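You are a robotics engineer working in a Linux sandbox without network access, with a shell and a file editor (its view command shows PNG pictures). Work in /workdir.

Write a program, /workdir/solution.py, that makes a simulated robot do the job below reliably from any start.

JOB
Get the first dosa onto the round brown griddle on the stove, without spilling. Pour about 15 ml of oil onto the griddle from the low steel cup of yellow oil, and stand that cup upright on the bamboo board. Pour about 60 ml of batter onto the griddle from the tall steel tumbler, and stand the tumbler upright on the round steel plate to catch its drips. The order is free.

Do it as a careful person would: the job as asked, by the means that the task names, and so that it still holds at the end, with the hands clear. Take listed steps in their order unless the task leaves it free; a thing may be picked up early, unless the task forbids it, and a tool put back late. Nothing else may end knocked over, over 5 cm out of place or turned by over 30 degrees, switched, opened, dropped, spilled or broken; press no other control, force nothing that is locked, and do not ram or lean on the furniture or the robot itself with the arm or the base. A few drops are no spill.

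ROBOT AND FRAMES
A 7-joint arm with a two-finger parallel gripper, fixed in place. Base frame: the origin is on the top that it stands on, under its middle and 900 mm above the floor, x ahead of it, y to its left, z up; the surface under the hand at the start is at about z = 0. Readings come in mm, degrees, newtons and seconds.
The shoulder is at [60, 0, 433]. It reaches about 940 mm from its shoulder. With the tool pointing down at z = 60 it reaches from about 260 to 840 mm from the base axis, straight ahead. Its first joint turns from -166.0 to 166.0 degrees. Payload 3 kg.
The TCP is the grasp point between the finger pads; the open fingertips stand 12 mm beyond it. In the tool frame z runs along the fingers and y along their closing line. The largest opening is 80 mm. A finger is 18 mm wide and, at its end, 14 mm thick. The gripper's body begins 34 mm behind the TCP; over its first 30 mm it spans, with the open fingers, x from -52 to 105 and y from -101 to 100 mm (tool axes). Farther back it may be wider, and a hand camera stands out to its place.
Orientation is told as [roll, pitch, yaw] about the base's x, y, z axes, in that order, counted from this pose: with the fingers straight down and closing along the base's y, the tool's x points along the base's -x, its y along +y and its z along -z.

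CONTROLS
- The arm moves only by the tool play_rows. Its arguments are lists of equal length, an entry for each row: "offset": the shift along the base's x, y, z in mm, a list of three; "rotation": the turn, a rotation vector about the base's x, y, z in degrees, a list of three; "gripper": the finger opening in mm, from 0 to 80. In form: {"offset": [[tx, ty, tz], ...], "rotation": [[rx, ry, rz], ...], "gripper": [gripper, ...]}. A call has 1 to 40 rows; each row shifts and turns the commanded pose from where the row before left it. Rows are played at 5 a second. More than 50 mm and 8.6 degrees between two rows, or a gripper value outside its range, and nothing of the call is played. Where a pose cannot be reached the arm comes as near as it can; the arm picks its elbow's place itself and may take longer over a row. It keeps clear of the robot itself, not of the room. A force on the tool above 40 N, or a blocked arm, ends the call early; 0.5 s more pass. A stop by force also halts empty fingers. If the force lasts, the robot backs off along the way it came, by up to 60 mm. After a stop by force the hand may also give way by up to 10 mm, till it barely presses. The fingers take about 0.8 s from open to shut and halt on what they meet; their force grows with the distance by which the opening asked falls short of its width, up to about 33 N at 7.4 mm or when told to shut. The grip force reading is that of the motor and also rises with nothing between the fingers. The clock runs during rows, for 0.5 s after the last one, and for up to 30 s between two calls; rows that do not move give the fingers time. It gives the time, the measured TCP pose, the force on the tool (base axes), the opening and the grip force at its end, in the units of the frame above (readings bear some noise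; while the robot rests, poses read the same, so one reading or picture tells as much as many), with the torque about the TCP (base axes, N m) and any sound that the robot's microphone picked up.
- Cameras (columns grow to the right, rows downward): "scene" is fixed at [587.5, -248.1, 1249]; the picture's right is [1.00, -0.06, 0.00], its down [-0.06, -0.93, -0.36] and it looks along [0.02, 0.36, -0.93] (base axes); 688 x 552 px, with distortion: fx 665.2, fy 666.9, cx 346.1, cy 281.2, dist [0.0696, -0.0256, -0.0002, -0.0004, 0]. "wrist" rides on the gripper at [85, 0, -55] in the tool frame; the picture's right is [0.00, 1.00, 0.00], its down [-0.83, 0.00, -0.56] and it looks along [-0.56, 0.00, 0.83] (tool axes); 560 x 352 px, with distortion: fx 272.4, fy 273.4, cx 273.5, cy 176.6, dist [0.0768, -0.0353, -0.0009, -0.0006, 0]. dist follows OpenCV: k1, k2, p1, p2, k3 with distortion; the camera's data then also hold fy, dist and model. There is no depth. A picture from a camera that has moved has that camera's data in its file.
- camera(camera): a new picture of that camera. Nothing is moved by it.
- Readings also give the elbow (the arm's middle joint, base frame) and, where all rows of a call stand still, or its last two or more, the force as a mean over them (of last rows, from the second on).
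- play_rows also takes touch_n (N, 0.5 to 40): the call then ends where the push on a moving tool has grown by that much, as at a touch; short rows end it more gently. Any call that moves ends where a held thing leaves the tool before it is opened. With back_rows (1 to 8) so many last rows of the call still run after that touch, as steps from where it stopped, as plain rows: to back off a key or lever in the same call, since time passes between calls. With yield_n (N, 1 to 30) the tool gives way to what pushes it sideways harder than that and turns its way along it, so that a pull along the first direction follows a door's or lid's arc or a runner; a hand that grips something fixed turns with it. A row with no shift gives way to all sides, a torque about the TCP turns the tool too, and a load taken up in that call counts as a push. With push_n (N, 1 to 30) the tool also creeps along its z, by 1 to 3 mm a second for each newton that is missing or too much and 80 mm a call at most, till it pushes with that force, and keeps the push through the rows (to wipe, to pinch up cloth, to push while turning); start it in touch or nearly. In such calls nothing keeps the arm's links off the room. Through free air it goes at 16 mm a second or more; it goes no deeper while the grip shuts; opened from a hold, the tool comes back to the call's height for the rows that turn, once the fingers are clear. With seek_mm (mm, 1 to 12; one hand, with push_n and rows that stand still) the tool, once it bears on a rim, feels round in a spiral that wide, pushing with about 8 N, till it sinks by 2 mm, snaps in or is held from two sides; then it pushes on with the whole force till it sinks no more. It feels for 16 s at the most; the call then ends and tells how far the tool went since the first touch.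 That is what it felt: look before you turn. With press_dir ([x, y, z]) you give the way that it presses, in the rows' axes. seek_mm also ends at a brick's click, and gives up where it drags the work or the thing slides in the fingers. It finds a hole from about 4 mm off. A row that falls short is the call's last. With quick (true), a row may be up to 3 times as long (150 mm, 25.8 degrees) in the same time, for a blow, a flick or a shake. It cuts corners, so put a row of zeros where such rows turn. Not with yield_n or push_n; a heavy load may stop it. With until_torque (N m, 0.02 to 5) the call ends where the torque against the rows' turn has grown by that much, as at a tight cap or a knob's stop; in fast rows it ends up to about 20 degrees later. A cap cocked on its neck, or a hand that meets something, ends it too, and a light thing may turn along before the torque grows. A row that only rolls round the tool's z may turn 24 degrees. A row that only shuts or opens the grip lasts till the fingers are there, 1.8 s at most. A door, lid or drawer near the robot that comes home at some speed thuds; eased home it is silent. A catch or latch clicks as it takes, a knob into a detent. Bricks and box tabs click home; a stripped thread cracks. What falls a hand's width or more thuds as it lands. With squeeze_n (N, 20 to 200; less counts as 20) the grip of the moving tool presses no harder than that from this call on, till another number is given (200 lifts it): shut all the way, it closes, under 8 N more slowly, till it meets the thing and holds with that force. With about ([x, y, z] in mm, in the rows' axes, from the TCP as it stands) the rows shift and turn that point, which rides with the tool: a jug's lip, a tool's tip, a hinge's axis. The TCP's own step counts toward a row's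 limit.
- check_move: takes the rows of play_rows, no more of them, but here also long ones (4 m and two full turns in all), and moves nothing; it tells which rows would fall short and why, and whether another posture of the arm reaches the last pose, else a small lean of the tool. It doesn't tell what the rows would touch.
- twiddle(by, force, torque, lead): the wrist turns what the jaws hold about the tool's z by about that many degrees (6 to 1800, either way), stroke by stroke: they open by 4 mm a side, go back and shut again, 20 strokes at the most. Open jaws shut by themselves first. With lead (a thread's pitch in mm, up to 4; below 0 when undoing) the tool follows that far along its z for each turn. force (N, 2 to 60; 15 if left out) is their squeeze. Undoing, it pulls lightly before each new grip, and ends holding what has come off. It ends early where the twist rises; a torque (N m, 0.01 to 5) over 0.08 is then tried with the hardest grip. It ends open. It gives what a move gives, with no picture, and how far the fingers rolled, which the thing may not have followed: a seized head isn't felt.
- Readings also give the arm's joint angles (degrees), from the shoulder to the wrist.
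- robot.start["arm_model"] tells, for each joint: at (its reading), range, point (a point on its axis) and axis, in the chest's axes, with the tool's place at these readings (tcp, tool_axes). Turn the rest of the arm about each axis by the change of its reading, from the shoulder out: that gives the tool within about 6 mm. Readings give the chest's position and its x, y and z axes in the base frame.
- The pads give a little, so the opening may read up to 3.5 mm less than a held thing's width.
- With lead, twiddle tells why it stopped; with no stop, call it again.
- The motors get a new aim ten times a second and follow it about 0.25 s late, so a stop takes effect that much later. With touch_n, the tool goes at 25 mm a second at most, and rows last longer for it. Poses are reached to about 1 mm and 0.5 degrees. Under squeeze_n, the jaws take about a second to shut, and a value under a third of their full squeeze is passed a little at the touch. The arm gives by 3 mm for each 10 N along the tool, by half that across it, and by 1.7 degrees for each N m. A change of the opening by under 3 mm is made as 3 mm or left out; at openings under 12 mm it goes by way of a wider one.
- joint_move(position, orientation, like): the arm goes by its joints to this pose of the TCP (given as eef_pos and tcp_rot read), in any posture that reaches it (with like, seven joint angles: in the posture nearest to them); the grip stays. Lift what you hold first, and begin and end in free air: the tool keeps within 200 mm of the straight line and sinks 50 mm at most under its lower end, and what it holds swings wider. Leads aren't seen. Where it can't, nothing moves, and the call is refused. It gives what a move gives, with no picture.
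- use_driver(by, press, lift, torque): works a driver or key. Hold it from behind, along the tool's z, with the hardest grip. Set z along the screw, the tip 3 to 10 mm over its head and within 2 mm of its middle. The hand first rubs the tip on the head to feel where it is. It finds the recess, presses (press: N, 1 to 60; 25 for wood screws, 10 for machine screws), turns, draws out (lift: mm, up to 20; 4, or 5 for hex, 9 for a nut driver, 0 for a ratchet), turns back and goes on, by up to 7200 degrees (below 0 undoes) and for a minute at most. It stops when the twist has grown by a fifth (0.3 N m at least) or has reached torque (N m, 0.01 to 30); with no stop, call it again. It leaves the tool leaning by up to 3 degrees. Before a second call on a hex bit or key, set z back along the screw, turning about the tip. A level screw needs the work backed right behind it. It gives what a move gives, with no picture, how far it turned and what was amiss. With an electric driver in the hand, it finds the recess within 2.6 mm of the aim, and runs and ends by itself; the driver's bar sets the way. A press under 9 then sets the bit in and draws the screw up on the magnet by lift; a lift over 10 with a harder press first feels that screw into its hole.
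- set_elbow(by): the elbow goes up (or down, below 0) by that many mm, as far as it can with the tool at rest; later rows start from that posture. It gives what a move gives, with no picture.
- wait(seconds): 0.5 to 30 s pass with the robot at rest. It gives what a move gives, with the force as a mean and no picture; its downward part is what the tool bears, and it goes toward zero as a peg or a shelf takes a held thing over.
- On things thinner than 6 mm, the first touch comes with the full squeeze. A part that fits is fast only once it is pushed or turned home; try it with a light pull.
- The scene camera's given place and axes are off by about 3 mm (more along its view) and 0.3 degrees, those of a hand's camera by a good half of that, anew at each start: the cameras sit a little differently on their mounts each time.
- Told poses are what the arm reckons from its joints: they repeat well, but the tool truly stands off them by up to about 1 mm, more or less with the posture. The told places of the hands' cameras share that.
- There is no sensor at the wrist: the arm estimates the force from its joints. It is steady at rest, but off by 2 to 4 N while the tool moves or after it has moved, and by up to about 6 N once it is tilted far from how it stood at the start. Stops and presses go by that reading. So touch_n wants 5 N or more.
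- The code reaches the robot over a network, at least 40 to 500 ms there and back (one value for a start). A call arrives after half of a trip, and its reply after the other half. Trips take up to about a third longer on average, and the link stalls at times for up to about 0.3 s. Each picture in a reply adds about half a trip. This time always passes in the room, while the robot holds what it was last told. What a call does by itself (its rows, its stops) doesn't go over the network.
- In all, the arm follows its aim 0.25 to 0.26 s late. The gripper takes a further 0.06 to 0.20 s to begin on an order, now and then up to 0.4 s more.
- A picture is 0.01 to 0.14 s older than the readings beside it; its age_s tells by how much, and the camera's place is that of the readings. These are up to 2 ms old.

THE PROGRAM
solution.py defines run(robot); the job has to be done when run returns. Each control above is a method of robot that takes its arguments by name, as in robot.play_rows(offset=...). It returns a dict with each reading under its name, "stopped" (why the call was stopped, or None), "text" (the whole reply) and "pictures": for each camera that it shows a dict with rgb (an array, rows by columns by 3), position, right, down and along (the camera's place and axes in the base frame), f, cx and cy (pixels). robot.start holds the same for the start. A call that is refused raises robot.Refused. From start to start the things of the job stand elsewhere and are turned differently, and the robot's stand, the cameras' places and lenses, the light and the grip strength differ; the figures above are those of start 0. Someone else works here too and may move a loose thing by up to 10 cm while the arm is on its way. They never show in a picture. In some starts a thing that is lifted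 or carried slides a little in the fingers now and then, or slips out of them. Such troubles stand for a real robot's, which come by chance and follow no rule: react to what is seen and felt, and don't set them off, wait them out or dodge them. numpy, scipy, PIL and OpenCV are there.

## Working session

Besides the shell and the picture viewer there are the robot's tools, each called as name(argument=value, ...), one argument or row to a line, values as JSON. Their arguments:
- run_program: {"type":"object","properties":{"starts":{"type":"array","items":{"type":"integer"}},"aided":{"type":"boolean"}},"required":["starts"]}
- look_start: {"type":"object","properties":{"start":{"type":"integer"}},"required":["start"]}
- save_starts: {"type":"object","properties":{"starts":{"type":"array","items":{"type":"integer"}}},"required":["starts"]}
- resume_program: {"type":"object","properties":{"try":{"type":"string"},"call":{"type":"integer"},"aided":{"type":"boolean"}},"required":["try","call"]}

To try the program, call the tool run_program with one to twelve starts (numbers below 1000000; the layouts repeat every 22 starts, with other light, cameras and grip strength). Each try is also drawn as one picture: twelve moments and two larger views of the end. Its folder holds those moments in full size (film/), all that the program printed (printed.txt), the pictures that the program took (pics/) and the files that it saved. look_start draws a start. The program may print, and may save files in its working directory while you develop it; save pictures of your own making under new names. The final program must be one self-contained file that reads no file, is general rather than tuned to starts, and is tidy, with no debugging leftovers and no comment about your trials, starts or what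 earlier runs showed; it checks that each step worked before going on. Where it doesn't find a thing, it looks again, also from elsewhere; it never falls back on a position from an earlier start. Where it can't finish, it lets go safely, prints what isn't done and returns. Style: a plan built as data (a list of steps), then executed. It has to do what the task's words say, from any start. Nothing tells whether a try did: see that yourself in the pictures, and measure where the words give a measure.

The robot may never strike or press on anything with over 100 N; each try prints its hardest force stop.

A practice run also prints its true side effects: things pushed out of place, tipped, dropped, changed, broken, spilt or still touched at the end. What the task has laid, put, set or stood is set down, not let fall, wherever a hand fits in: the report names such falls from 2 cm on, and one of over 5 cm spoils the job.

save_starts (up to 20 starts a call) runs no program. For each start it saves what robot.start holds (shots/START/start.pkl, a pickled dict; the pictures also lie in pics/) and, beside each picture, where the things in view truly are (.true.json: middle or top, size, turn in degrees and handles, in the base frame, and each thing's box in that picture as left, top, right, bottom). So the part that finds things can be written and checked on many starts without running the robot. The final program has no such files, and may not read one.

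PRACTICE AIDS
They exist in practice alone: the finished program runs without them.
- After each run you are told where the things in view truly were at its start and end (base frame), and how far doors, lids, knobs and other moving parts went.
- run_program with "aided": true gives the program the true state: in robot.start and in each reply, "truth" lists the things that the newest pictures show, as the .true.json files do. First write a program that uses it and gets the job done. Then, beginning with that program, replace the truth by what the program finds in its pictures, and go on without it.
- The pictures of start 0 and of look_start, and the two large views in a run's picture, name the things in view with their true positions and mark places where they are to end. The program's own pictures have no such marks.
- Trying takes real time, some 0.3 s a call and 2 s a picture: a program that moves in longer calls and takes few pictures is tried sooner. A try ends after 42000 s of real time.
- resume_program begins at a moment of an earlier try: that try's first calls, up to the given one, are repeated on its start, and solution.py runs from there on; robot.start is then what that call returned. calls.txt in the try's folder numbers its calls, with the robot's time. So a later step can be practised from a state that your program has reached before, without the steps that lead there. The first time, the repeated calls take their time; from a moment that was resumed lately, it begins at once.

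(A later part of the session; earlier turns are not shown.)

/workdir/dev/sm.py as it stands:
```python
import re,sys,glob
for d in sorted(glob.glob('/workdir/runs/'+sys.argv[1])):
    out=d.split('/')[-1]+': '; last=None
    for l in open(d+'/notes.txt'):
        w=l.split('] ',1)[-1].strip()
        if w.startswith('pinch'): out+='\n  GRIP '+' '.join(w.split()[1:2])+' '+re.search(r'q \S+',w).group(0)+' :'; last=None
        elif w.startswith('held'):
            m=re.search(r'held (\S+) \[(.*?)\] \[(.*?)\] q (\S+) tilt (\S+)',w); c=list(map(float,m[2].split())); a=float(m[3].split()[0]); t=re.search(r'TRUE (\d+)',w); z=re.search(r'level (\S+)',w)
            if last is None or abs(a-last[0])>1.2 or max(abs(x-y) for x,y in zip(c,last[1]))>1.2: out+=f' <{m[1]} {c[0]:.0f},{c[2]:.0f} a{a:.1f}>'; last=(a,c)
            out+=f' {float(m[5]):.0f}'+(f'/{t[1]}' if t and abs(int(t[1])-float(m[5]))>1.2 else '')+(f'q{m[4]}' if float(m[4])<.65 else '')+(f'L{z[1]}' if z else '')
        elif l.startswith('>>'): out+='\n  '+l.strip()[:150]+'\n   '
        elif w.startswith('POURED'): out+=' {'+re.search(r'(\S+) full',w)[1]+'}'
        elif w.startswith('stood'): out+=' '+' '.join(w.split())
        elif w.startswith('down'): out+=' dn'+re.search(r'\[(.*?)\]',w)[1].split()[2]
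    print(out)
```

run_program(
  starts=[2,13,0,21],
  aided=true,
)

```text
start 2: the program ran to its end; ended at 155 s after 79 calls; force stops 0; side effects: none; picture: runs/017_start2/film.png
truly, at the start (base frame, mm): oil cup middle [817.0, 25.0, 22.0], turned -160.0 degrees; tawa griddle middle [874.0, 277.0, 154.0], turned -38.0 degrees; steel tumbler middle [743.0, -94.0, 49.0], turned 87.0 degrees; steel plate top [335.0, -39.0, 4.0], turned -102.0 degrees; bamboo board middle [290.0, 280.0, 9.0], turned 0.0 degrees; steel plate middle [335.0, -39.0, 11.0], turned -102.0 degrees
truly, at the end (base frame, mm): oil cup middle [369.0, 288.0, 40.0], turned -135.0 degrees; tawa griddle middle [874.0, 277.0, 154.0], turned -38.0 degrees; bamboo board top [290.0, 280.0, 18.0], turned 0.0 degrees; steel tumbler middle [339.0, -38.0, 53.0], turned 17.0 degrees; steel plate top [335.0, -39.0, 4.0], turned -102.0 degrees; bamboo board middle [290.0, 280.0, 9.0], turned 0.0 degrees; steel ladle middle [571.0, 268.0, 16.0], turned 88.0 degrees; red check tea towel middle [359.0, 545.0, 3.0], its own corners [[461.0, 469.0, 1.0], [462.0, 475.0, 3.0], [454.0, 473.0, 4.0], [452.0, 471.0, 7.0]], 26% lying open; salt tin lid middle [130.0, 535.0, 56.0], turned 0.0 degrees; teaspoon middle [205.0, 540.0, 7.0], turned 85.0 degrees; money plant middle [578.0, 539.0, 113.0], turned 0.0 degrees; salt tin middle [130.0, 535.0, 25.0], turned 0.0 degrees; glass saucer middle [585.0, 542.0, 8.0], turned 0.0 degrees
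truly, parts that move: left stove knob turns from 0 (shut) to 165 (open) degrees: 0 at the start, 0 to 0 on the way, 0 at the end; top right drawer unit drawer slides from 0 (shut) to 475 (open) mm: 0 at the start, 0 to 0 on the way, 0 at the end; right stove knob turns from 0 (shut) to 165 (open) degrees: 0 at the start, 0 to 0 on the way, 0 at the end; dial turns from 0 (shut) to 355 (open) degrees: 0 at the start, 0 to 0 on the way, 0 at the end

start 13: the program ran to its end; ended at 170 s after 79 calls; force stops 0; side effects: none; picture: runs/017_start13/film.png
truly, at the start (base frame, mm): oil cup middle [842.0, 51.0, 22.0], turned 12.0 degrees; tawa griddle middle [874.0, 277.0, 154.0], turned -38.0 degrees; bamboo board top [290.0, 280.0, 18.0], turned 0.0 degrees; steel tumbler middle [674.0, -114.0, 49.0], turned 108.0 degrees; steel plate top [372.0, -61.0, 4.0], turned 90.0 degrees
truly, at the end (base frame, mm): oil cup middle [352.0, 299.0, 40.0], turned 67.0 degrees; tawa griddle middle [874.0, 277.0, 154.0], turned -38.0 degrees; bamboo board top [290.0, 280.0, 18.0], turned 0.0 degrees; steel tumbler middle [373.0, -62.0, 53.0], turned 33.0 degrees; steel plate top [372.0, -61.0, 4.0], turned 90.0 degrees; bamboo board middle [290.0, 280.0, 9.0], turned 0.0 degrees; steel ladle middle [571.0, 268.0, 16.0], turned 88.0 degrees; red check tea towel middle [359.0, 545.0, 3.0], its own corners [[461.0, 469.0, 1.0], [462.0, 475.0, 3.0], [454.0, 473.0, 4.0], [452.0, 471.0, 7.0]], 26% lying open; money plant middle [578.0, 539.0, 113.0], turned 0.0 degrees; salt tin lid middle [130.0, 535.0, 56.0], turned 0.0 degrees; teaspoon middle [205.0, 540.0, 7.0], turned 85.0 degrees; steel plate middle [372.0, -61.0, 11.0], turned 90.0 degrees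; glass saucer middle [585.0, 542.0, 8.0], turned 0.0 degrees; salt tin middle [130.0, 535.0, 25.0], turned 0.0 degrees
truly, parts that move: left stove knob turns from 0 (shut) to 165 (open) degrees: 0 at the start, 0 to 0 on the way, 0 at the end; top right drawer unit drawer slides from 0 (shut) to 475 (open) mm: 0 at the start, 0 to 0 on the way, 0 at the end; second right drawer unit drawer slides from 0 (shut) to 475 (open) mm: 0 at the start, 0 to 0 on the way, 0 at the end; right stove knob turns from 0 (shut) to 165 (open) degrees: 0 at the start, 0 to 0 on the way, 0 at the end; dial turns from 0 (shut) to 355 (open) degrees: 0 at the start, 0 to 0 on the way, 0 at the end

start 0: the program ran to its end; ended at 161 s after 80 calls; force stops 0; side effects: none; picture: runs/017_start0/film.png
truly, at the start (base frame, mm): oil cup middle [699.0, -78.0, 22.0], turned -16.0 degrees; tawa griddle middle [874.0, 277.0, 154.0], turned -38.0 degrees; bamboo board top [290.0, 280.0, 18.0], turned 0.0 degrees; steel tumbler middle [656.0, 56.0, 49.0], turned 112.0 degrees; steel plate top [321.0, -45.0, 4.0], turned -103.0 degrees; bamboo board middle [290.0, 280.0, 9.0], turned 0.0 degrees
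truly, at the end (base frame, mm): oil cup middle [376.0, 301.0, 40.0], turned 35.0 degrees; tawa griddle middle [874.0, 277.0, 154.0], turned -38.0 degrees; bamboo board top [290.0, 280.0, 18.0], turned 0.0 degrees; steel tumbler middle [322.0, -45.0, 53.0], turned 140.0 degrees; steel plate top [321.0, -45.0, 4.0], turned -103.0 degrees; bamboo board middle [290.0, 280.0, 9.0], turned 0.0 degrees; steel ladle middle [571.0, 268.0, 16.0], turned 88.0 degrees; red check tea towel middle [359.0, 545.0, 3.0], its own corners [[461.0, 469.0, 1.0], [462.0, 475.0, 3.0], [454.0, 473.0, 4.0], [452.0, 471.0, 7.0]], 26% lying open; salt tin lid middle [130.0, 535.0, 56.0], turned 0.0 degrees; money plant middle [578.0, 539.0, 113.0], turned 0.0 degrees; teaspoon middle [205.0, 540.0, 7.0], turned 85.0 degrees; salt tin middle [130.0, 535.0, 25.0], turned 0.0 degrees; glass saucer middle [585.0, 542.0, 8.0], turned 0.0 degrees
truly, parts that move: left stove knob turns from 0 (shut) to 165 (open) degrees: 0 at the start, 0 to 0 on the way, 0 at the end; top right drawer unit drawer slides from 0 (shut) to 475 (open) mm: 0 at the start, 0 to 0 on the way, 0 at the end; second right drawer unit drawer slides from 0 (shut) to 475 (open) mm: 0 at the start, 0 to 0 on the way, 0 at the end; right stove knob turns from 0 (shut) to 165 (open) degrees: 0 at the start, 0 to 0 on the way, 0 at the end; dial turns from 0 (shut) to 355 (open) degrees: 0 at the start, 0 to 0 on the way, 0 at the end

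start 21: the program ran to its end; ended at 164 s after 84 calls; force stops 0; side effects: none; picture: runs/017_start21/film.png
truly, at the start (base frame, mm): oil cup middle [814.0, 97.0, 22.0], turned -175.0 degrees; tawa griddle middle [874.0, 277.0, 154.0], turned -38.0 degrees; bamboo board top [290.0, 280.0, 18.0], turned 0.0 degrees; steel tumbler middle [610.0, -88.0, 49.0], turned 125.0 degrees; steel plate top [279.0, -41.0, 4.0], turned 83.0 degrees; bamboo board middle [290.0, 280.0, 9.0], turned 0.0 degrees; salt tin lid middle [130.0, 535.0, 56.0], turned 0.0 degrees; red check tea towel middle [359.0, 545.0, 3.0], its own corners [[461.0, 469.0, 1.0], [462.0, 475.0, 3.0], [454.0, 473.0, 4.0], [452.0, 471.0, 7.0]], 26% lying open
truly, at the end (base frame, mm): oil cup middle [300.0, 301.0, 40.0], turned -99.0 degrees; tawa griddle middle [874.0, 277.0, 154.0], turned -38.0 degrees; bamboo board top [290.0, 280.0, 18.0], turned 0.0 degrees; steel tumbler middle [278.0, -39.0, 53.0], turned 54.0 degrees; steel plate top [279.0, -41.0, 4.0], turned 83.0 degrees; bamboo board middle [290.0, 280.0, 9.0], turned 0.0 degrees; steel ladle middle [571.0, 268.0, 16.0], turned 88.0 degrees; red check tea towel middle [359.0, 545.0, 3.0], its own corners [[461.0, 469.0, 1.0], [462.0, 475.0, 3.0], [454.0, 473.0, 4.0], [452.0, 471.0, 7.0]], 26% lying open; salt tin lid middle [130.0, 535.0, 56.0], turned 0.0 degrees; teaspoon middle [205.0, 540.0, 7.0], turned 85.0 degrees; salt tin middle [130.0, 535.0, 25.0], turned 0.0 degrees; money plant middle [578.0, 539.0, 113.0], turned 0.0 degrees; steel plate middle [279.0, -41.0, 11.0], turned 83.0 degrees
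truly, parts that move: left stove knob turns from 0 (shut) to 165 (open) degrees: 0 at the start, 0 to 0 on the way, 0 at the end; top right drawer unit drawer slides from 0 (shut) to 475 (open) mm: 0 at the start, 0 to 0 on the way, 0 at the end; right stove knob turns from 0 (shut) to 165 (open) degrees: 0 at the start, 0 to 0 on the way, 0 at the end; dial turns from 0 (shut) to 355 (open) degrees: 0 at the start, 0 to 0 on the way, 0 at the end
```

```bash
cd /workdir/dev; python sm.py '017*'
```

```text
017_start0: 
  GRIP 66.1 q 0.87 : <66.1 8,-14 a23.5> 0L43.1 0L43.5 0L43.4 1L41.2 49 48 1L43.2 1L42.6 1L43.6 0L43.0 dn-0.47 stood [ 0.25 0.73 -1.25] 0.82
  GRIP 72.6 q 0.81 : <72.6 4,-13 a15.2> 0L18.6 1L18.8 1L18.6 1L18.4 25 25 0L18.6 0L18.4 0L18.4 <72.2 5,-15 a14.1> 2L19.0 dn-0. stood [-0.02 0.77 -0.37] 0.85
017_start13: 
  GRIP 67.0 q 0.93 : <67.0 8,-14 a23.5> 1L40.8 1L40.8 1L40.8 0L39.6 50 50 0L39.5 1L39.0 1L38.4 0L39.2 dn0.81 stood [-0.71 0.06 -0.62] 0.83
  GRIP 73.6 q 0.82 : <73.6 7,-12 a23.0> 0 0 0 0 24 24 1 1 0 0 dn0.32 stood [-0.02 -0.2 0.52] 0.92
017_start2: 
  GRIP 67.2 q 0.90 : <67.2 8,-14 a23.7> 1L36.4 1L36.2 1L36.0 0L35.4 50 50 0L35.4 0L35.2 1L37.2 0L37.0 dn1.93 stood [ 1.86 0.29 -0.49] 0.86
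  GRIP 73.4 q 0.78 : <73.4 5,-13 a15.2> 0L15.8 0L16.0 0L16.0 0L15.8 25 25 0L16.4 0L15.8 0L15.6 0L16.0 dn-0.75 stood [-0.39 0.43 -0.4 ] 0.85
017_start21: 
  GRIP 66.9 q 0.90 : <66.9 8,-14 a23.6> 1L45.8 1L45.8 1/0L45.2 1L44.8 48 48 1L44.6 2L44.2 <66.9 7,-14 a23.6> 1L45.8 1L44.8 dn0.78 stood [-1.08 1.03 -1.34] 0.83
  GRIP 72.6 q 0.87 : <72.6 7,-12 a23.1> 0L14.8 0L14.8 0L14.8 0L14.6 25 25 0L14.8 0L14.8 0L14.8 0L14.8 0L14.8 dn0.53 stood [0.57 1.18 0.01] 0.92
```

```bash
cd /workdir; ls; ls dev; cat dev/mk.sh; cat dev/p1_head.py dev/p2_view.py
```

```text
dev
pics
runs
shots
solution.py
start0
viz
b1.py
b2.py
b3.py
b4.py
cache.py
col.py
common.py
d1.py
d2.py
d3.py
d4.py
d_log.py
e1.py
e2.py
e3.py
e4.py
e5.py
e6.py
e7.py
gr.py
h1.py
h2.py
k1.py
k2.py
k3.py
last.sh
lg.py
lib0.py
lv.py
m1.py
mk.sh
old
p1_head.py
p2_view.py
p3_vessel.py
p4_arm.py
p5_job.py
pinch
r1.py
r2.py
r3.py
rt.py
s1.py
s2.py
scan.py
sm.py
t1.py
t2.py
t3.py
t4.py
u1.py
u2.py
v1.py
vis0.py
#!/bin/sh
cd /workdir/dev; cat "$@" > ../solution.py
"""Pours batter and oil onto the griddle and stands each vessel in its place.

Both vessels are pinched by their wall.  The liquid in a vessel is measured from
the line that it makes on the inner wall, and the vessel is tipped to the angle
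at which it keeps all but the wanted amount.  Units: mm, degrees, ml, newtons.
"""
import itertools
from dataclasses import dataclass, field

import cv2
import numpy as np
from scipy import linalg, ndimage, signal
from scipy.spatial.transform import Rotation

UP = np.array([0.0, 0.0, 1.0])


class Trouble(Exception):
    """A step did not work."""


# ---------------------------------------------------------------- geometry

def turn(vector):
    """The matrix of a rotation vector in degrees."""
    return Rotation.from_rotvec(np.radians(vector)).as_matrix()


def turn_vector(matrix):
    return np.degrees(Rotation.from_matrix(matrix).as_rotvec())


def unit(vector):
    return vector / np.linalg.norm(vector, axis=-1, keepdims=True)


def bearing(degrees):
    """The level unit vector(s) at that angle from the base's x."""
    angle = np.radians(degrees)
    return np.stack([np.cos(angle), np.sin(angle), np.zeros_like(angle)], -1)


def azimuth(point):
    return float(np.degrees(np.arctan2(point[1], point[0])))


def at_height(point, z):
    return np.array([point[0], point[1], z], float)


def apart(a, b):
    """The level distance between two points."""
    return float(np.hypot(a[0] - b[0], a[1] - b[1]))


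def ramp(value, zero, one):
    """0 at `zero`, 1 at `one` and beyond."""
    return np.clip((value - zero) / (one - zero), 0.0, 1.0)
# ---------------------------------------------------------------- pictures

class View:
    """A picture with its camera.  `hidden` masks what the robot itself covers."""

    def __init__(self, picture):
        self.rgb = np.asarray(picture["rgb"], np.float32)
        self.eye = np.array(picture["position"], float)
        self.axes = np.array([picture["right"], picture["down"], picture["along"]], float)
        self.focal = np.array([picture["f"], picture.get("fy", picture["f"])], float)
        self.middle = np.array([picture["cx"], picture["cy"]], float)
        self.dist = np.array(picture.get("dist", np.zeros(5)), float)
        self.hidden = np.zeros(self.rgb.shape[:2], np.uint8)

    def project(self, points):
        local = (np.asarray(points, float) - self.eye) @ self.axes.T
        depth = np.maximum(local[..., 2], 1e-3)
        x, y = local[..., 0] / depth, local[..., 1] / depth
        r2 = np.minimum(x * x + y * y, 1.8)
        k1, k2, p1, p2, k3 = self.dist
        gain = 1 + r2 * (k1 + r2 * (k2 + r2 * k3))
        u = x * gain + 2 * p1 * np.clip(x * y, -2, 2) + p2 * (r2 + 2 * np.minimum(x * x, 2))
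        v = y * gain + 2 * p2 * np.clip(x * y, -2, 2) + p1 * (r2 + 2 * np.minimum(y * y, 2))
        return np.clip(np.stack([u, v], -1) * self.focal + self.middle, -5000, 5000)

    def sample(self, pixels, image=None):
        """Values at a two-dimensional array of pixels, and which of them are in plain sight."""
        u, v = (np.ascontiguousarray(pixels[..., i], np.float32) for i in (0, 1))
        values = cv2.remap(self.rgb if image is None else image, u, v, cv2.INTER_LINEAR,
                           borderMode=cv2.BORDER_REPLICATE)
        hidden = cv2.remap(self.hidden, u, v, cv2.INTER_NEAREST,
                           borderMode=cv2.BORDER_CONSTANT, borderValue=1)
        return values, hidden == 0

    def hide(self, points):
        """Masks the convex body with these corners."""
        hull = cv2.convexHull(np.round(self.project(points)).astype(np.int32))
        cv2.fillConvexPoly(self.hidden, hull, 1)
        cv2.polylines(self.hidden, [hull], True, 1, 8)

    def roughness(self):
        """Local speckle: high on granite, low on steel, wood and tiles."""
        grey = self.rgb.mean(2)
        smooth = cv2.GaussianBlur(grey, (0, 0), 2)
        return (np.abs(grey - smooth) / (smooth + 5)).astype(np.float32)

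    def granite(self):
        """The mean colour and the roughness of the counter top, which stand in for white."""
        rough = cv2.medianBlur(np.clip(self.roughness() * 500, 0, 255).astype(np.uint8), 11)
        counter = rough >= 0.7 * np.percentile(rough, 90)
        return self.rgb[counter].mean(0), max(float(np.median(rough[counter])) / 500, 1e-3)


class TopView:
    """A picture redrawn as seen from above, true to scale on the level of `centre`."""

    def __init__(self, view, granite, centre, half, step):
        white, speckle = granite
        ticks = np.arange(-half, half + step / 2, step)
        x, y = np.meshgrid(centre[0] + ticks, centre[1] + ticks)
        self.points = np.stack([x, y, np.full_like(x, centre[2])], -1)
        self.step = step
        pixels = view.project(self.points)
        span = np.linalg.norm(view.eye - centre) / view.focal[0] / step
        rgb, self.seen = view.sample(pixels, cv2.GaussianBlur(view.rgb, (0, 0), max(0.5, 0.5 / span)))
        self.log = np.log(rgb / white + 0.02)
        soft = cv2.GaussianBlur(self.log, (0, 0), max(1.0, 0.8 * span))
        self.light = np.exp(soft.mean(2))
        self.red, self.yellow = soft[..., 0] - soft[..., 1], soft[..., 1] - soft[..., 2]
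        rough = view.sample(pixels, cv2.GaussianBlur(view.roughness(), (0, 0), 2))[0]
        self.smooth = ramp(rough / speckle, 0.9, 0.45)

    def _ring(self, inner, outer):
        ticks = np.arange(-int(outer / self.step) - 1, int(outer / self.step) + 2) * self.step
        offset = ticks[None, :] + 1j * ticks[:, None]
        depth = np.minimum(np.abs(offset) - inner if inner else np.inf, outer - np.abs(offset))
        weight = np.clip(depth / self.step + 0.5, 0, 1)
        return weight / weight.sum(), np.angle(offset)

    def _average(self, values, weight, kernel):
        share = signal.fftconvolve(self.seen.astype(np.float32), weight, "same")
        return signal.fftconvolve(values * self.seen, kernel, "same").real / np.maximum(share, 0.55)

    def mean(self, values, inner, outer):
        """The mean of `values` over a ring round each point."""
        weight, _ = self._ring(inner, outer)
        return self._average(values, weight, weight)

    def roundness(self, radius, band=2.5):
        """How well edges follow a circle round each point: 0 for clutter, 1 at best."""
        gx = cv2.Sobel(self.log, cv2.CV_32F, 1, 0) / 8
        gy = cv2.Sobel(self.log, cv2.CV_32F, 0, 1) / 8
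        edges = ((gx + 1j * gy) ** 2).sum(2) / ((gx * gx + gy * gy).sum(2) + 0.003)
        weight, angle = self._ring(radius - band, radius + band)
        return self._average(edges, weight, weight * np.exp(-2j * angle))

    def rays(self, values, distances, aside):
        """`values` along a ray from the middle for each degree, shifted sideways by `aside`."""
        angles = np.arange(360.0)[:, None]
        offsets = distances[:, None] * bearing(angles) + aside * bearing(angles + 90)
        column, row, _ = np.round(offsets / self.step).astype(int).transpose(2, 0, 1) + len(values) // 2
        return (values * self.seen)[row, column]


def griddle_score(top):
    brown = ramp(top.red, 0.04, 0.11) * ramp(top.red, 0.6, 0.45) * ramp(top.yellow - top.red, 0.06, -0.02)
    return (top.mean(brown, 0, 136) - top.mean(brown, 146, 166)) * 0.5 + top.roundness(140)


def plate_score(top):
    steel = top.smooth * ramp(top.red, -0.01, -0.05) * ramp(np.abs(top.yellow + 0.04), 0.14, 0.08)
    return top.mean(steel, 0, 98) * (top.roundness(120, 4) + top.roundness(102, 4))


def tumbler_score(top):
    grey = ramp(top.red, 0.02, -0.03) * ramp(top.red, -0.25, -0.18) * ramp(np.abs(top.yellow), 0.2, 0.12)
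    dark = ramp(top.light, 1.0, 0.7)
    fill = top.mean(grey * dark, 0, 33)
    return fill * (top.roundness(37) + 0.5 * (top.mean(dark, 27, 35) - top.mean(dark, 40, 48)))


def oil_cup_score(top):
    oil = ramp(top.yellow, 0.2, 0.35) * ramp(np.abs(top.red), 0.14, 0.07)
    return top.mean(oil, 0, 26) - 2 * top.mean(oil, 42, 60)


def board_score(top):
    """Bare bamboo, far from the board's edges and easy to reach."""
    wood = (ramp(top.yellow, 0.04, 0.09) * ramp(top.yellow, 0.45, 0.35) * ramp(top.red, -0.05, -0.01)
            * ramp(top.yellow - top.red, -0.03, 0.02) * ramp(top.light, 0.6, 0.8) * top.smooth)
    wood = ramp(top.mean(wood, 0, 9), 0.4, 0.6)
    reach = np.linalg.norm(top.points[..., :2], axis=2)
    return top.mean(wood, 0, 140) - top.mean(1 - wood, 0, 60) - np.abs(reach - 480) / 3000
```

```bash
cd /workdir; cat dev/p3_vessel.py dev/p4_arm.py
```

```text
# ---------------------------------------------------------------- vessels

HEAD = 2.0      # how high a liquid stands over the lip as its flow dies down
PITCH = 0.2     # height of a row in an unrolled wall


@dataclass(frozen=True)
class Vessel:
    """The shape of a round vessel and the way to take it."""
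    name: str
    height: float
    edges: tuple        # circles that show at the mouth: (radius, depth under the rim)
    bore: tuple         # inside profile from the floor up: (height, radius)
    width: float        # the fingers' gap when they hold it
    depth: float        # how far under the rim they hold it
    dips: tuple         # steepness of the fingers, the preferred one first
    steepest: float     # the most that it is ever tipped
    line: object        # rates where its liquid meets the unrolled wall
    trust: float        # the weight of a level that is read, against what the tilt lets expect

    @property
    def radius(self):
        return self.edges[0][0]

    def inner(self, z):
        return np.interp(z, *zip(*self.bore))

    def outline(self, rim):
        """Points round it, with its mouth at that rim."""
        ring = rim.centre + rim.spokes(16) * (self.radius + 1)
        return np.concatenate([ring, ring - rim.axis * self.height])

    def volume(self, level, tilt=0.0):
        """The ml under a surface that crosses the axis at that level."""
        z = np.linspace(self.bore[0][0], self.height, 1000)
        radius = self.inner(z)
        chord = np.clip((z - level) / (radius * max(np.tan(np.radians(tilt)), 1e-3)), -1, 1)
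        area = radius ** 2 * (np.arccos(chord) - chord * np.sqrt(1 - chord ** 2))
        return float(area.sum() * (z[1] - z[0]) / 1000)

    def kept(self, tilt):
        """The ml that stay in at that tilt, when the flow has all but stopped."""
        angle = np.radians(tilt)
        brim = max(z - radius * np.tan(angle) for z, radius in self.bore[1:])
        return self.volume(brim + HEAD / np.cos(angle), tilt)

    def tilt_keeping(self, ml):
        tilts = np.arange(self.steepest, 0, -1.0)
        return float(np.interp(ml, [self.kept(tilt) for tilt in tilts], tilts))


@dataclass(frozen=True)
class Rim:
    """Where a vessel is: the middle of its mouth and its axis."""
    centre: np.ndarray
    axis: np.ndarray = field(default_factory=UP.copy)

    def moved(self, rotation, pivot, shift):
        return Rim(pivot + shift + rotation @ (self.centre - pivot), rotation @ self.axis)

    def spokes(self, count):
        """Unit vectors round the axis."""
        first = unit(np.cross(self.axis, np.eye(3)[np.argmin(np.abs(self.axis))]))
        angle = np.linspace(0, 2 * np.pi, count, endpoint=False)[:, None]
        return np.cos(angle) * first + np.sin(angle) * np.cross(self.axis, first)

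    @property
    def tilt(self):
        return float(np.degrees(np.arccos(np.clip(self.axis[2], -1, 1))))


def fit_rim(view, vessel, guess, pivot, freedoms):
    """Fits the mouth of a vessel to the edges in a picture.

    Each row of `freedoms` is a shift and a turn about `pivot` by which `guess` may
    well be off.  Returns the rim and the share of its outline that lies on edges.
    """
    count, pitch = 240, 0.5
    across = np.arange(-30, 30.1, pitch)
    middle = len(across) // 2
    spokes = guess.spokes(count)
    model = np.concatenate([guess.centre - guess.axis * depth + spokes * radius
                            for radius, depth in vessel.edges]) - pivot
    log = cv2.GaussianBlur(np.log(view.rgb + 25), (0, 0), 0.8)
    slopes = [cv2.Sobel(log, cv2.CV_32F, dx, 1 - dx) / 8 for dx in (1, 0)]
    rays = np.arange(len(model))
    random = np.random.default_rng(0)

    def outline(x):
        motion = x @ freedoms
        return view.project(pivot + motion[:3] + model @ turn(motion[3:]).T)

    def probe(x):
        """Edge strength across the outline, and how the outline moves with x."""
        pixels = outline(x)
        loops = pixels.reshape(-1, count, 2)
        tangent = unit(np.roll(loops, -1, 1) - np.roll(loops, 1, 1) + 1e-9).reshape(-1, 2)
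        normal = tangent[:, ::-1] * [1, -1]
        strip = pixels[:, None] + across[None, :, None] * normal[:, None]
        (gx, seen), (gy, _) = (view.sample(strip, slope) for slope in slopes)
        on, off = (((gx * d[:, :1, None] + gy * d[:, 1:, None]) ** 2).sum(2) for d in (normal, tangent))
        moves = np.stack([((outline(x + 0.01 * e) - pixels) * normal).sum(1) * 100
                          for e in np.eye(len(x))], 1)
        return np.sqrt(on) * seen, (on - off) / (on + off + 0.03 ** 2) * seen, seen, moves

    x = np.zeros(len(freedoms))
    for width in (1.0, 0.4):
        _, aligned, _, moves = probe(x)
        mean, spread = np.zeros(len(x)), np.eye(len(x)) * width ** 2
        for blur in (5, 4, 3, 2, 1.5, 1) if width == 1 else (2, 1.5, 1, 1):
            tries = random.multivariate_normal(mean, spread, 2500)
            index = np.clip(np.round(tries @ moves[::2].T / pitch) + middle, 0, 2 * middle).astype(int)
            score = ndimage.gaussian_filter1d(aligned, blur, axis=1)[rays[::2], index].mean(1)
            best = tries[np.argsort(0.004 * ((x + tries) ** 2).sum(1) - score)[:50]]
            mean, spread = best.mean(0), 2 * np.cov(best.T) + 1e-5 * np.eye(len(x))
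        x = x + mean
    for width in (1.5, 1.2, 1.0, 1.0, 1.0, 1.0):
        strength, aligned, seen, moves = probe(x)
        weight = (strength * np.maximum(aligned, 0)) ** 3 * np.exp(-0.5 * (across / width) ** 2)
        offset = weight @ across / (weight.sum(1) + 1e-12)
        trust = np.maximum(aligned[:, middle], 0) ** 2 / (1 + (offset / 0.4) ** 2)
        normal = (moves * trust[:, None]).T
        x = x + np.linalg.solve(normal @ moves + 2 * np.eye(len(x)), normal @ offset - 2 * x)
    motion, visible = x @ freedoms, seen[:, middle]
    quality = aligned[visible, middle].sum() / max(visible.sum(), 0.4 * len(rays))
    return guess.moved(turn(motion[3:]), pivot, motion[:3]), float(quality)


def standing_freedoms(level, height):
    return np.diag([level, level, height, 0.0, 0.0, 0.0])[:3]


def held_freedoms(axes, shifts, turns):
    """Shifts along and turns about the tool's axes."""
    return linalg.block_diag((axes * shifts).T, (axes * turns).T)


def unroll_wall(view, vessel, rim, levels, count=360):
    """The inner wall where liquid of each of these levels would meet it, and where it is seen."""
    spokes = rim.spokes(count)
    z = levels[:, None] - vessel.inner(levels)[:, None] * spokes[:, 2] / rim.axis[2]
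    points = rim.centre + (z - vessel.height)[..., None] * rim.axis + vessel.inner(z)[..., None] * spokes
    rgb, seen = view.sample(view.project(points))
    sight = view.eye - points
    radius, depth = vessel.edges[-1]
    mouth = rim.centre - rim.axis * depth
    crossing = points + sight * (((mouth - points) @ rim.axis) / (sight @ rim.axis))[..., None]
    facing = -(unit(sight) * spokes).sum(2)
    return rgb, seen & (np.linalg.norm(crossing - mouth, axis=2) < radius - 1) & (facing > 0.12)


def edge_below(values, seen, span):
    """On an unrolled wall, the mean under each level less the mean over it."""
    rows = round(span / PITCH)
    kernel = np.r_[np.ones(rows), 0, -np.ones(rows)] / rows
    return (ndimage.correlate1d(values, kernel, axis=0, mode="nearest")
            * ndimage.minimum_filter1d(seen, len(kernel), axis=0, mode="nearest"))


def batter_line(log, seen):
    """A crisp and lasting step in brightness."""
    near, far = (edge_below(log.mean(2), seen, span) for span in (1.2, 4.0))
    return np.tanh(np.abs(near) / 0.2) * ramp(far * np.sign(near), 0, 0.3)


def oil_line(log, seen):
    """Grey steel that turns darker and greenish yellow."""
    tint = cv2.blur(2 * log[..., 1] - log[..., 0] - log[..., 2], (7, 3))
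    oil = ramp(tint - np.percentile(tint[seen], 25), 0.03, 0.16)
    above = ndimage.correlate1d(oil, np.r_[np.zeros(20), np.ones(15) / 15], axis=0, mode="nearest")
    darker = np.tanh(-edge_below(log.mean(2), seen, 1.0) / 0.2)
    return (0.6 * edge_below(oil, seen, 1.5) * ramp(above, 1.0, 0.4)
            + 0.4 * darker * ramp(edge_below(oil, seen, 3.0), 0, 0.3))


def read_level(view, vessel, rim):
    """The level of the liquid in a vessel that is about upright, or None where no line shows."""
    levels, angles = np.arange(0, 0.75 * vessel.height, PITCH), np.arange(-70, 71)
    rgb, seen = unroll_wall(view, vessel, rim, levels)
    seen = ndimage.minimum_filter1d(seen, 7, axis=1, mode="wrap")
    columns = (round(azimuth(seen.sum(0) @ bearing(np.arange(360.0)))) + angles) % 360
    rgb, seen = rgb[:, columns], seen[:, columns]
    if not seen.any():
        return None
    evidence, across = vessel.line(np.log(rgb + 8), seen), np.arange(len(angles))
    best, level = 0.35, None
    for slope, bend in itertools.product(np.linspace(-1, 1, 13), np.linspace(-1, 1, 7)):
        curve = 0.045 * slope * np.sin(np.radians(angles)) + 0.06 * bend * (1 - np.cos(np.radians(angles)))
        rows = np.arange(len(levels))[:, None] + np.round(curve * vessel.height / PITCH).astype(int)
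        rows = np.clip(rows, 0, len(levels) - 1)
        shown = seen[rows, across]
        score = evidence[rows, across].sum(1) / np.maximum(shown.sum(1), 50) - 0.06 * slope ** 2 - 0.04 * bend ** 2
        line = np.argmax(score)
        if score[line] > best:
            best, level = score[line], float(levels[rows[line, shown[line]]].mean())
    return level


TUMBLER = Vessel("steel tumbler", 96.5, edges=((37.2, 0.0),), bore=((1.5, 27.7), (88.0, 32.5), (96.5, 36.5)),
                 width=66.0, depth=16.0, dips=(66, 75), steepest=82.0, line=batter_line, trust=0.5)
OIL_CUP = Vessel("oil cup", 41.7, edges=((41.7, 0.0), (36.6, 1.5)), bore=((1.5, 32.2), (40.2, 36.3), (41.7, 41.0)),
                 width=72.0, depth=14.0, dips=(75, 66, 83), steepest=58.0, line=oil_line, trust=1.0)


# ---------------------------------------------------------------- arm

def box(xs, ys, zs):
    return np.array([(x, y, z) for x in xs for y in ys for z in zs], float)


# Points on the hand's body, its side box and its camera, in the tool frame.
HAND = np.concatenate([box((-24, 24), np.linspace(-101, 101, 9), (-34, -105)),
                       box((-55,), (-13, 13), (-44, -80)),
                       box((96,), (-13, 13), (-48,)), box((109,), (-13, 13), (-67,))])
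TOOL_AT_REST = np.diag([-1.0, 1.0, -1.0])


def fingers(gap):
    """The convex parts of both fingers in the tool frame."""
    parts = [box((-10, 10), (0, 14), (-5, 13)),
             np.concatenate([box((-10, 10), (7, 14), (-4,)), box((-10, 10), (11, 26), (-20,))]),
             box((-11, 11), (10, 26), (-20, -34))]
    return [(part + [0, gap / 2, 0]) * [1, side, 1] for part in parts for side in (-1, 1)]


@dataclass(frozen=True)
class Pose:
    """The tool: its grasp point, and its axes as columns."""
    position: np.ndarray
    axes: np.ndarray

    @property
    def heading(self):
        """The level direction in which the hand's camera stands out."""
        return azimuth(self.axes[:, 1]) + 90

    def raised(self, by):
        return Pose(self.position + by * UP, self.axes)

    def back(self, by):
        return Pose(self.position - by * bearing(self.heading), self.axes)

    def at(self, z):
        return Pose(at_height(self.position, z), self.axes)

    def place(self, points):
        return self.position + points @ self.axes.T

    def outward(self, rim):
        return Rim(self.place(rim.centre), self.axes @ rim.axis)

    def inward(self, rim):
        return Rim((rim.centre - self.position) @ self.axes, rim.axis @ self.axes)


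@dataclass(frozen=True)
class Block:
    """An obstacle: a rounded rectangle that stands up to the height of `top`."""
    top: np.ndarray
    radius: float
    half: tuple = (0.0, 0.0)
    heading: float = 0.0

    def beside(self, points):
        """The level distance of each point from it."""
        local = (points - self.top) @ turn(self.heading * UP)
        return np.maximum(np.linalg.norm(np.maximum(np.abs(local[..., :2]) - self.half, 0), axis=-1) - self.radius, 0)

    def distance(self, points):
        return float(np.hypot(self.beside(points), np.maximum(points[:, 2] - self.top[2], 0)).min())


class Kinematics:
    """The arm as a chain of turning axes."""

    def __init__(self, start):
        model = start["arm_model"]
        chest, origin = np.array(start["chest axes"]).T, np.array(start["chest position"])
        self.rest = np.array(model["at"])
        self.low, self.high = np.array(model["range"], float).T
        self.low[3] = max(self.low[3], 34.0)    # below this the elbow is stretched out
        self.points = np.array(model["point"]) @ chest.T + origin
        self.axes = unit(np.array(model["axis"]) @ chest.T)
        self.tool = Pose(chest @ model["tcp"] + origin,
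                         Rotation.from_matrix(chest @ np.array(model["tool_axes"]).T).as_matrix())

    def forward(self, joints):
        """The tool's pose, and a point and the axis of each joint."""
        rotation, shift, points, axes = np.eye(3), np.zeros(3), [], []
        for point, axis, step in zip(self.points, self.axes, turn(self.axes * (joints - self.rest)[:, None])):
            points.append(rotation @ point + shift)
            axes.append(rotation @ axis)
            rotation, shift = rotation @ step, points[-1] - rotation @ step @ point
        tool = Pose(rotation @ self.tool.position + shift, rotation @ self.tool.axes)
        return tool, np.array(points), np.array(axes)

    def solve(self, pose, joints):
        """Joint angles near the given ones that reach the pose, and their least margin to a limit."""
        middle, half = (self.low + self.high) / 2, (self.high - self.low) / 2
        for count in range(40):
            tool, points, axes = self.forward(joints)
            error = np.r_[pose.position - tool.position,
                          200 * np.radians(turn_vector(pose.axes @ tool.axes.T))]
            if count >= 8 and np.abs(error).max() < 1:
                return joints, float((half - np.abs(joints - middle)).min())
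            jacobian = np.r_[np.cross(axes, tool.position - points).T, 200 * axes.T]
            inverse = jacobian.T @ np.linalg.inv(jacobian @ jacobian.T + 25 * np.eye(6))
            relax = -0.1 * ((joints - middle) / half) ** 7 - 0.2 * np.radians(joints[2]) * np.eye(7)[2]
            step = inverse @ error + (count < 20) * (relax - inverse @ jacobian @ relax)
            step *= min(1, 0.3 / (np.abs(step).max() + 1e-9))
            joints = np.clip(joints + np.degrees(step), self.low, self.high)
        return joints, 0.0

    def margin(self, poses, joints):
        """The least margin to a joint's limit while going through these poses."""
        least = np.inf
        for pose in poses:
            joints, margin = self.solve(pose, joints)
            least = min(least, margin)
            if least <= 0:
                break
        return least


class Arm:
    """Smooth moves, the grip and the cameras."""

    def __init__(self, robot):
        self.robot = robot
        self.state = robot.start
        self.kinematics = Kinematics(robot.start)
        self.opening = float(np.clip(round(self.gap), 0, 80))
        self.eye_shift = np.zeros(3)    # how far the wrist camera sits off its told place, in tool axes

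    @property
    def pose(self):
        axes = Rotation.from_euler("xyz", self.state["tcp_rot"], degrees=True).as_matrix() @ TOOL_AT_REST
        return Pose(np.array(self.state["eef_pos"], float), axes)

    @property
    def joints(self):
        return np.array(self.state["joint angles"], float)

    @property
    def gap(self):
        return self.state["finger_gap"]

    def play(self, poses, **options):
        """Plays a row for each pose.  Returns whether the rows were stopped."""
        pairs = list(zip([self.pose, *poses], poses))
        self.state = self.robot.play_rows(offset=[(b.position - a.position).tolist() for a, b in pairs],
                                          rotation=[turn_vector(b.axes @ a.axes.T).tolist() for a, b in pairs],
                                          gripper=[self.opening] * len(pairs), **options)
        return bool(self.state["stopped"])

    def sweep(self, path, length):
        """Follows path(0) to path(1), by 1 / length a row at most, starting and stopping gently."""
        legs = int(length // 24) + 1
        count = int(np.ceil(length / legs * np.pi / 2)) + 2
        shares = (1 - np.cos(np.linspace(0, np.pi, count + 1)[1:])) / 2
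        for leg in range(legs):
            poses = [path((leg + share) / legs) for share in shares]
            if self.play(poses):
                raise Trouble(f"the arm was stopped: {self.state['stopped']}")
            if (np.linalg.norm(self.pose.position - poses[-1].position) > 8
                    or np.linalg.norm(turn_vector(self.pose.axes @ poses[-1].axes.T)) > 3):
                raise Trouble("the arm fell short of its aim")

    def way(self, goal, twist=0.0, bow=0.0, stride=30.0):
        """A path to the goal and its length in rows.

        It turns about the vertical the way round that is nearest to `twist`, and bows toward the base by `bow`.
        """
        start = self.pose
        twist += (goal.heading - start.heading - twist + 180) % 360 - 180
        rest = turn_vector(turn(-twist * UP) @ goal.axes @ start.axes.T)
        shift = goal.position - start.position
        inward = -bow * bearing(azimuth(start.position + shift / 2))

        def path(share):
            return Pose(start.position + share * shift + np.sin(np.pi * share) * inward,
                        turn(share * twist * UP) @ turn(share * rest) @ start.axes)
        return path, max((np.linalg.norm(shift) + 2 * abs(bow)) / stride, (abs(twist) + np.linalg.norm(rest)) / 7.5)

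    def glide(self, goal, stride=30.0):
        path, length = self.way(goal, stride=stride)
        if length > 0.12:
            self.sweep(path, length)

    def travel(self, goal, twist, stride=30.0):
        """A long move, bowed where the straight way would take the joints near their limits."""
        def merit(bow):
            path, _ = self.way(goal, twist, bow)
            margin = self.kinematics.margin([path(share) for share in np.linspace(0.1, 0.9, 9)], self.joints)
            return min(margin, 20) - abs(bow) / 40
        self.sweep(*self.way(goal, twist, max((0, 80, 160, 240, -80), key=merit), stride))

    def feel(self, goals, stride, force):
        """Goes through the goals in short rows until it touches something.  Returns whether it did."""
        poses = [self.pose]
        for goal in goals:
            count = int(np.linalg.norm(goal.position - poses[-1].position) // stride) + 1
            poses += [Pose(point, goal.axes) for point in np.linspace(poses[-1].position, goal.position, count + 1)[1:]]
            poses.append(goal)
        return self.play(poses[1:], touch_n=force)

    def grip(self, opening):
        self.opening = float(opening)
        self.play([self.pose] * 3)

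    def rest(self, seconds):
        self.state = self.robot.wait(seconds=seconds)

    def look(self, camera):
        view = View(self.robot.camera(camera=camera)["pictures"][camera])
        if camera == "wrist":
            view.eye += self.pose.axes @ self.eye_shift
        return view

    def parts(self):
        """The corners of each convex part of the fingers, and of the rest of the arm."""
        pose = self.pose
        chain = [np.zeros(3), *self.kinematics.forward(self.joints)[1], pose.place(-150 * UP)]
        ball = np.concatenate([80 * np.eye(3), -80 * np.eye(3), box(*[(-48, 48)] * 3)])
        return ([pose.place(part) for part in fingers(self.gap)],
                [pose.place(HAND), *(np.concatenate([near + ball, far + ball]) for near, far in zip(chain, chain[1:]))])

    def choose(self, routes, obstacles, load=(), wrist=None):
        """Picks the route and the heading with most room for the hand and the joints.

        A route gives the poses to be reached for a heading.  Earlier routes are preferred, and so is a last
        joint near `wrist` (else near where it is).  Returns the route's number, the heading and the turn to it.
        """
        here, best, choice = self.pose, -np.inf, None
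        wrist = self.joints[6] if wrist is None else wrist
        body = np.concatenate([HAND, *load, *fingers(self.gap)])
        for number, route in enumerate(routes):
            for twist in sorted(range(-320, 321, 5), key=lambda twist: abs(self.joints[6] - twist - wrist)):
                poses = route(here.heading + twist)
                swing = (azimuth(poses[0].position) - azimuth(here.position) + 180) % 360 - 180
                joints = self.joints + [swing, 0, 0, 0, 0, 0, swing - twist]
                room = min(block.distance(pose.place(body)) for pose in poses for block in obstacles)
                score = 2 * min(room / 30, 1) - abs(joints[6] - wrist) / 400 - 0.3 * number
                if room < 5 or score + 1 <= best or not self.kinematics.low[6] < joints[6] < self.kinematics.high[6]:
                    continue
                margin = min(self.kinematics.margin(poses, joints), 25)
                if margin >= 3 and score + margin / 25 > best:
                    best, choice = score + margin / 25, (number, here.heading + twist, twist)
                    self.last_choice = (room, margin)  # dev
        if choice is None:
            raise Trouble("no way of the hand is clear and within reach")
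        return choice
```

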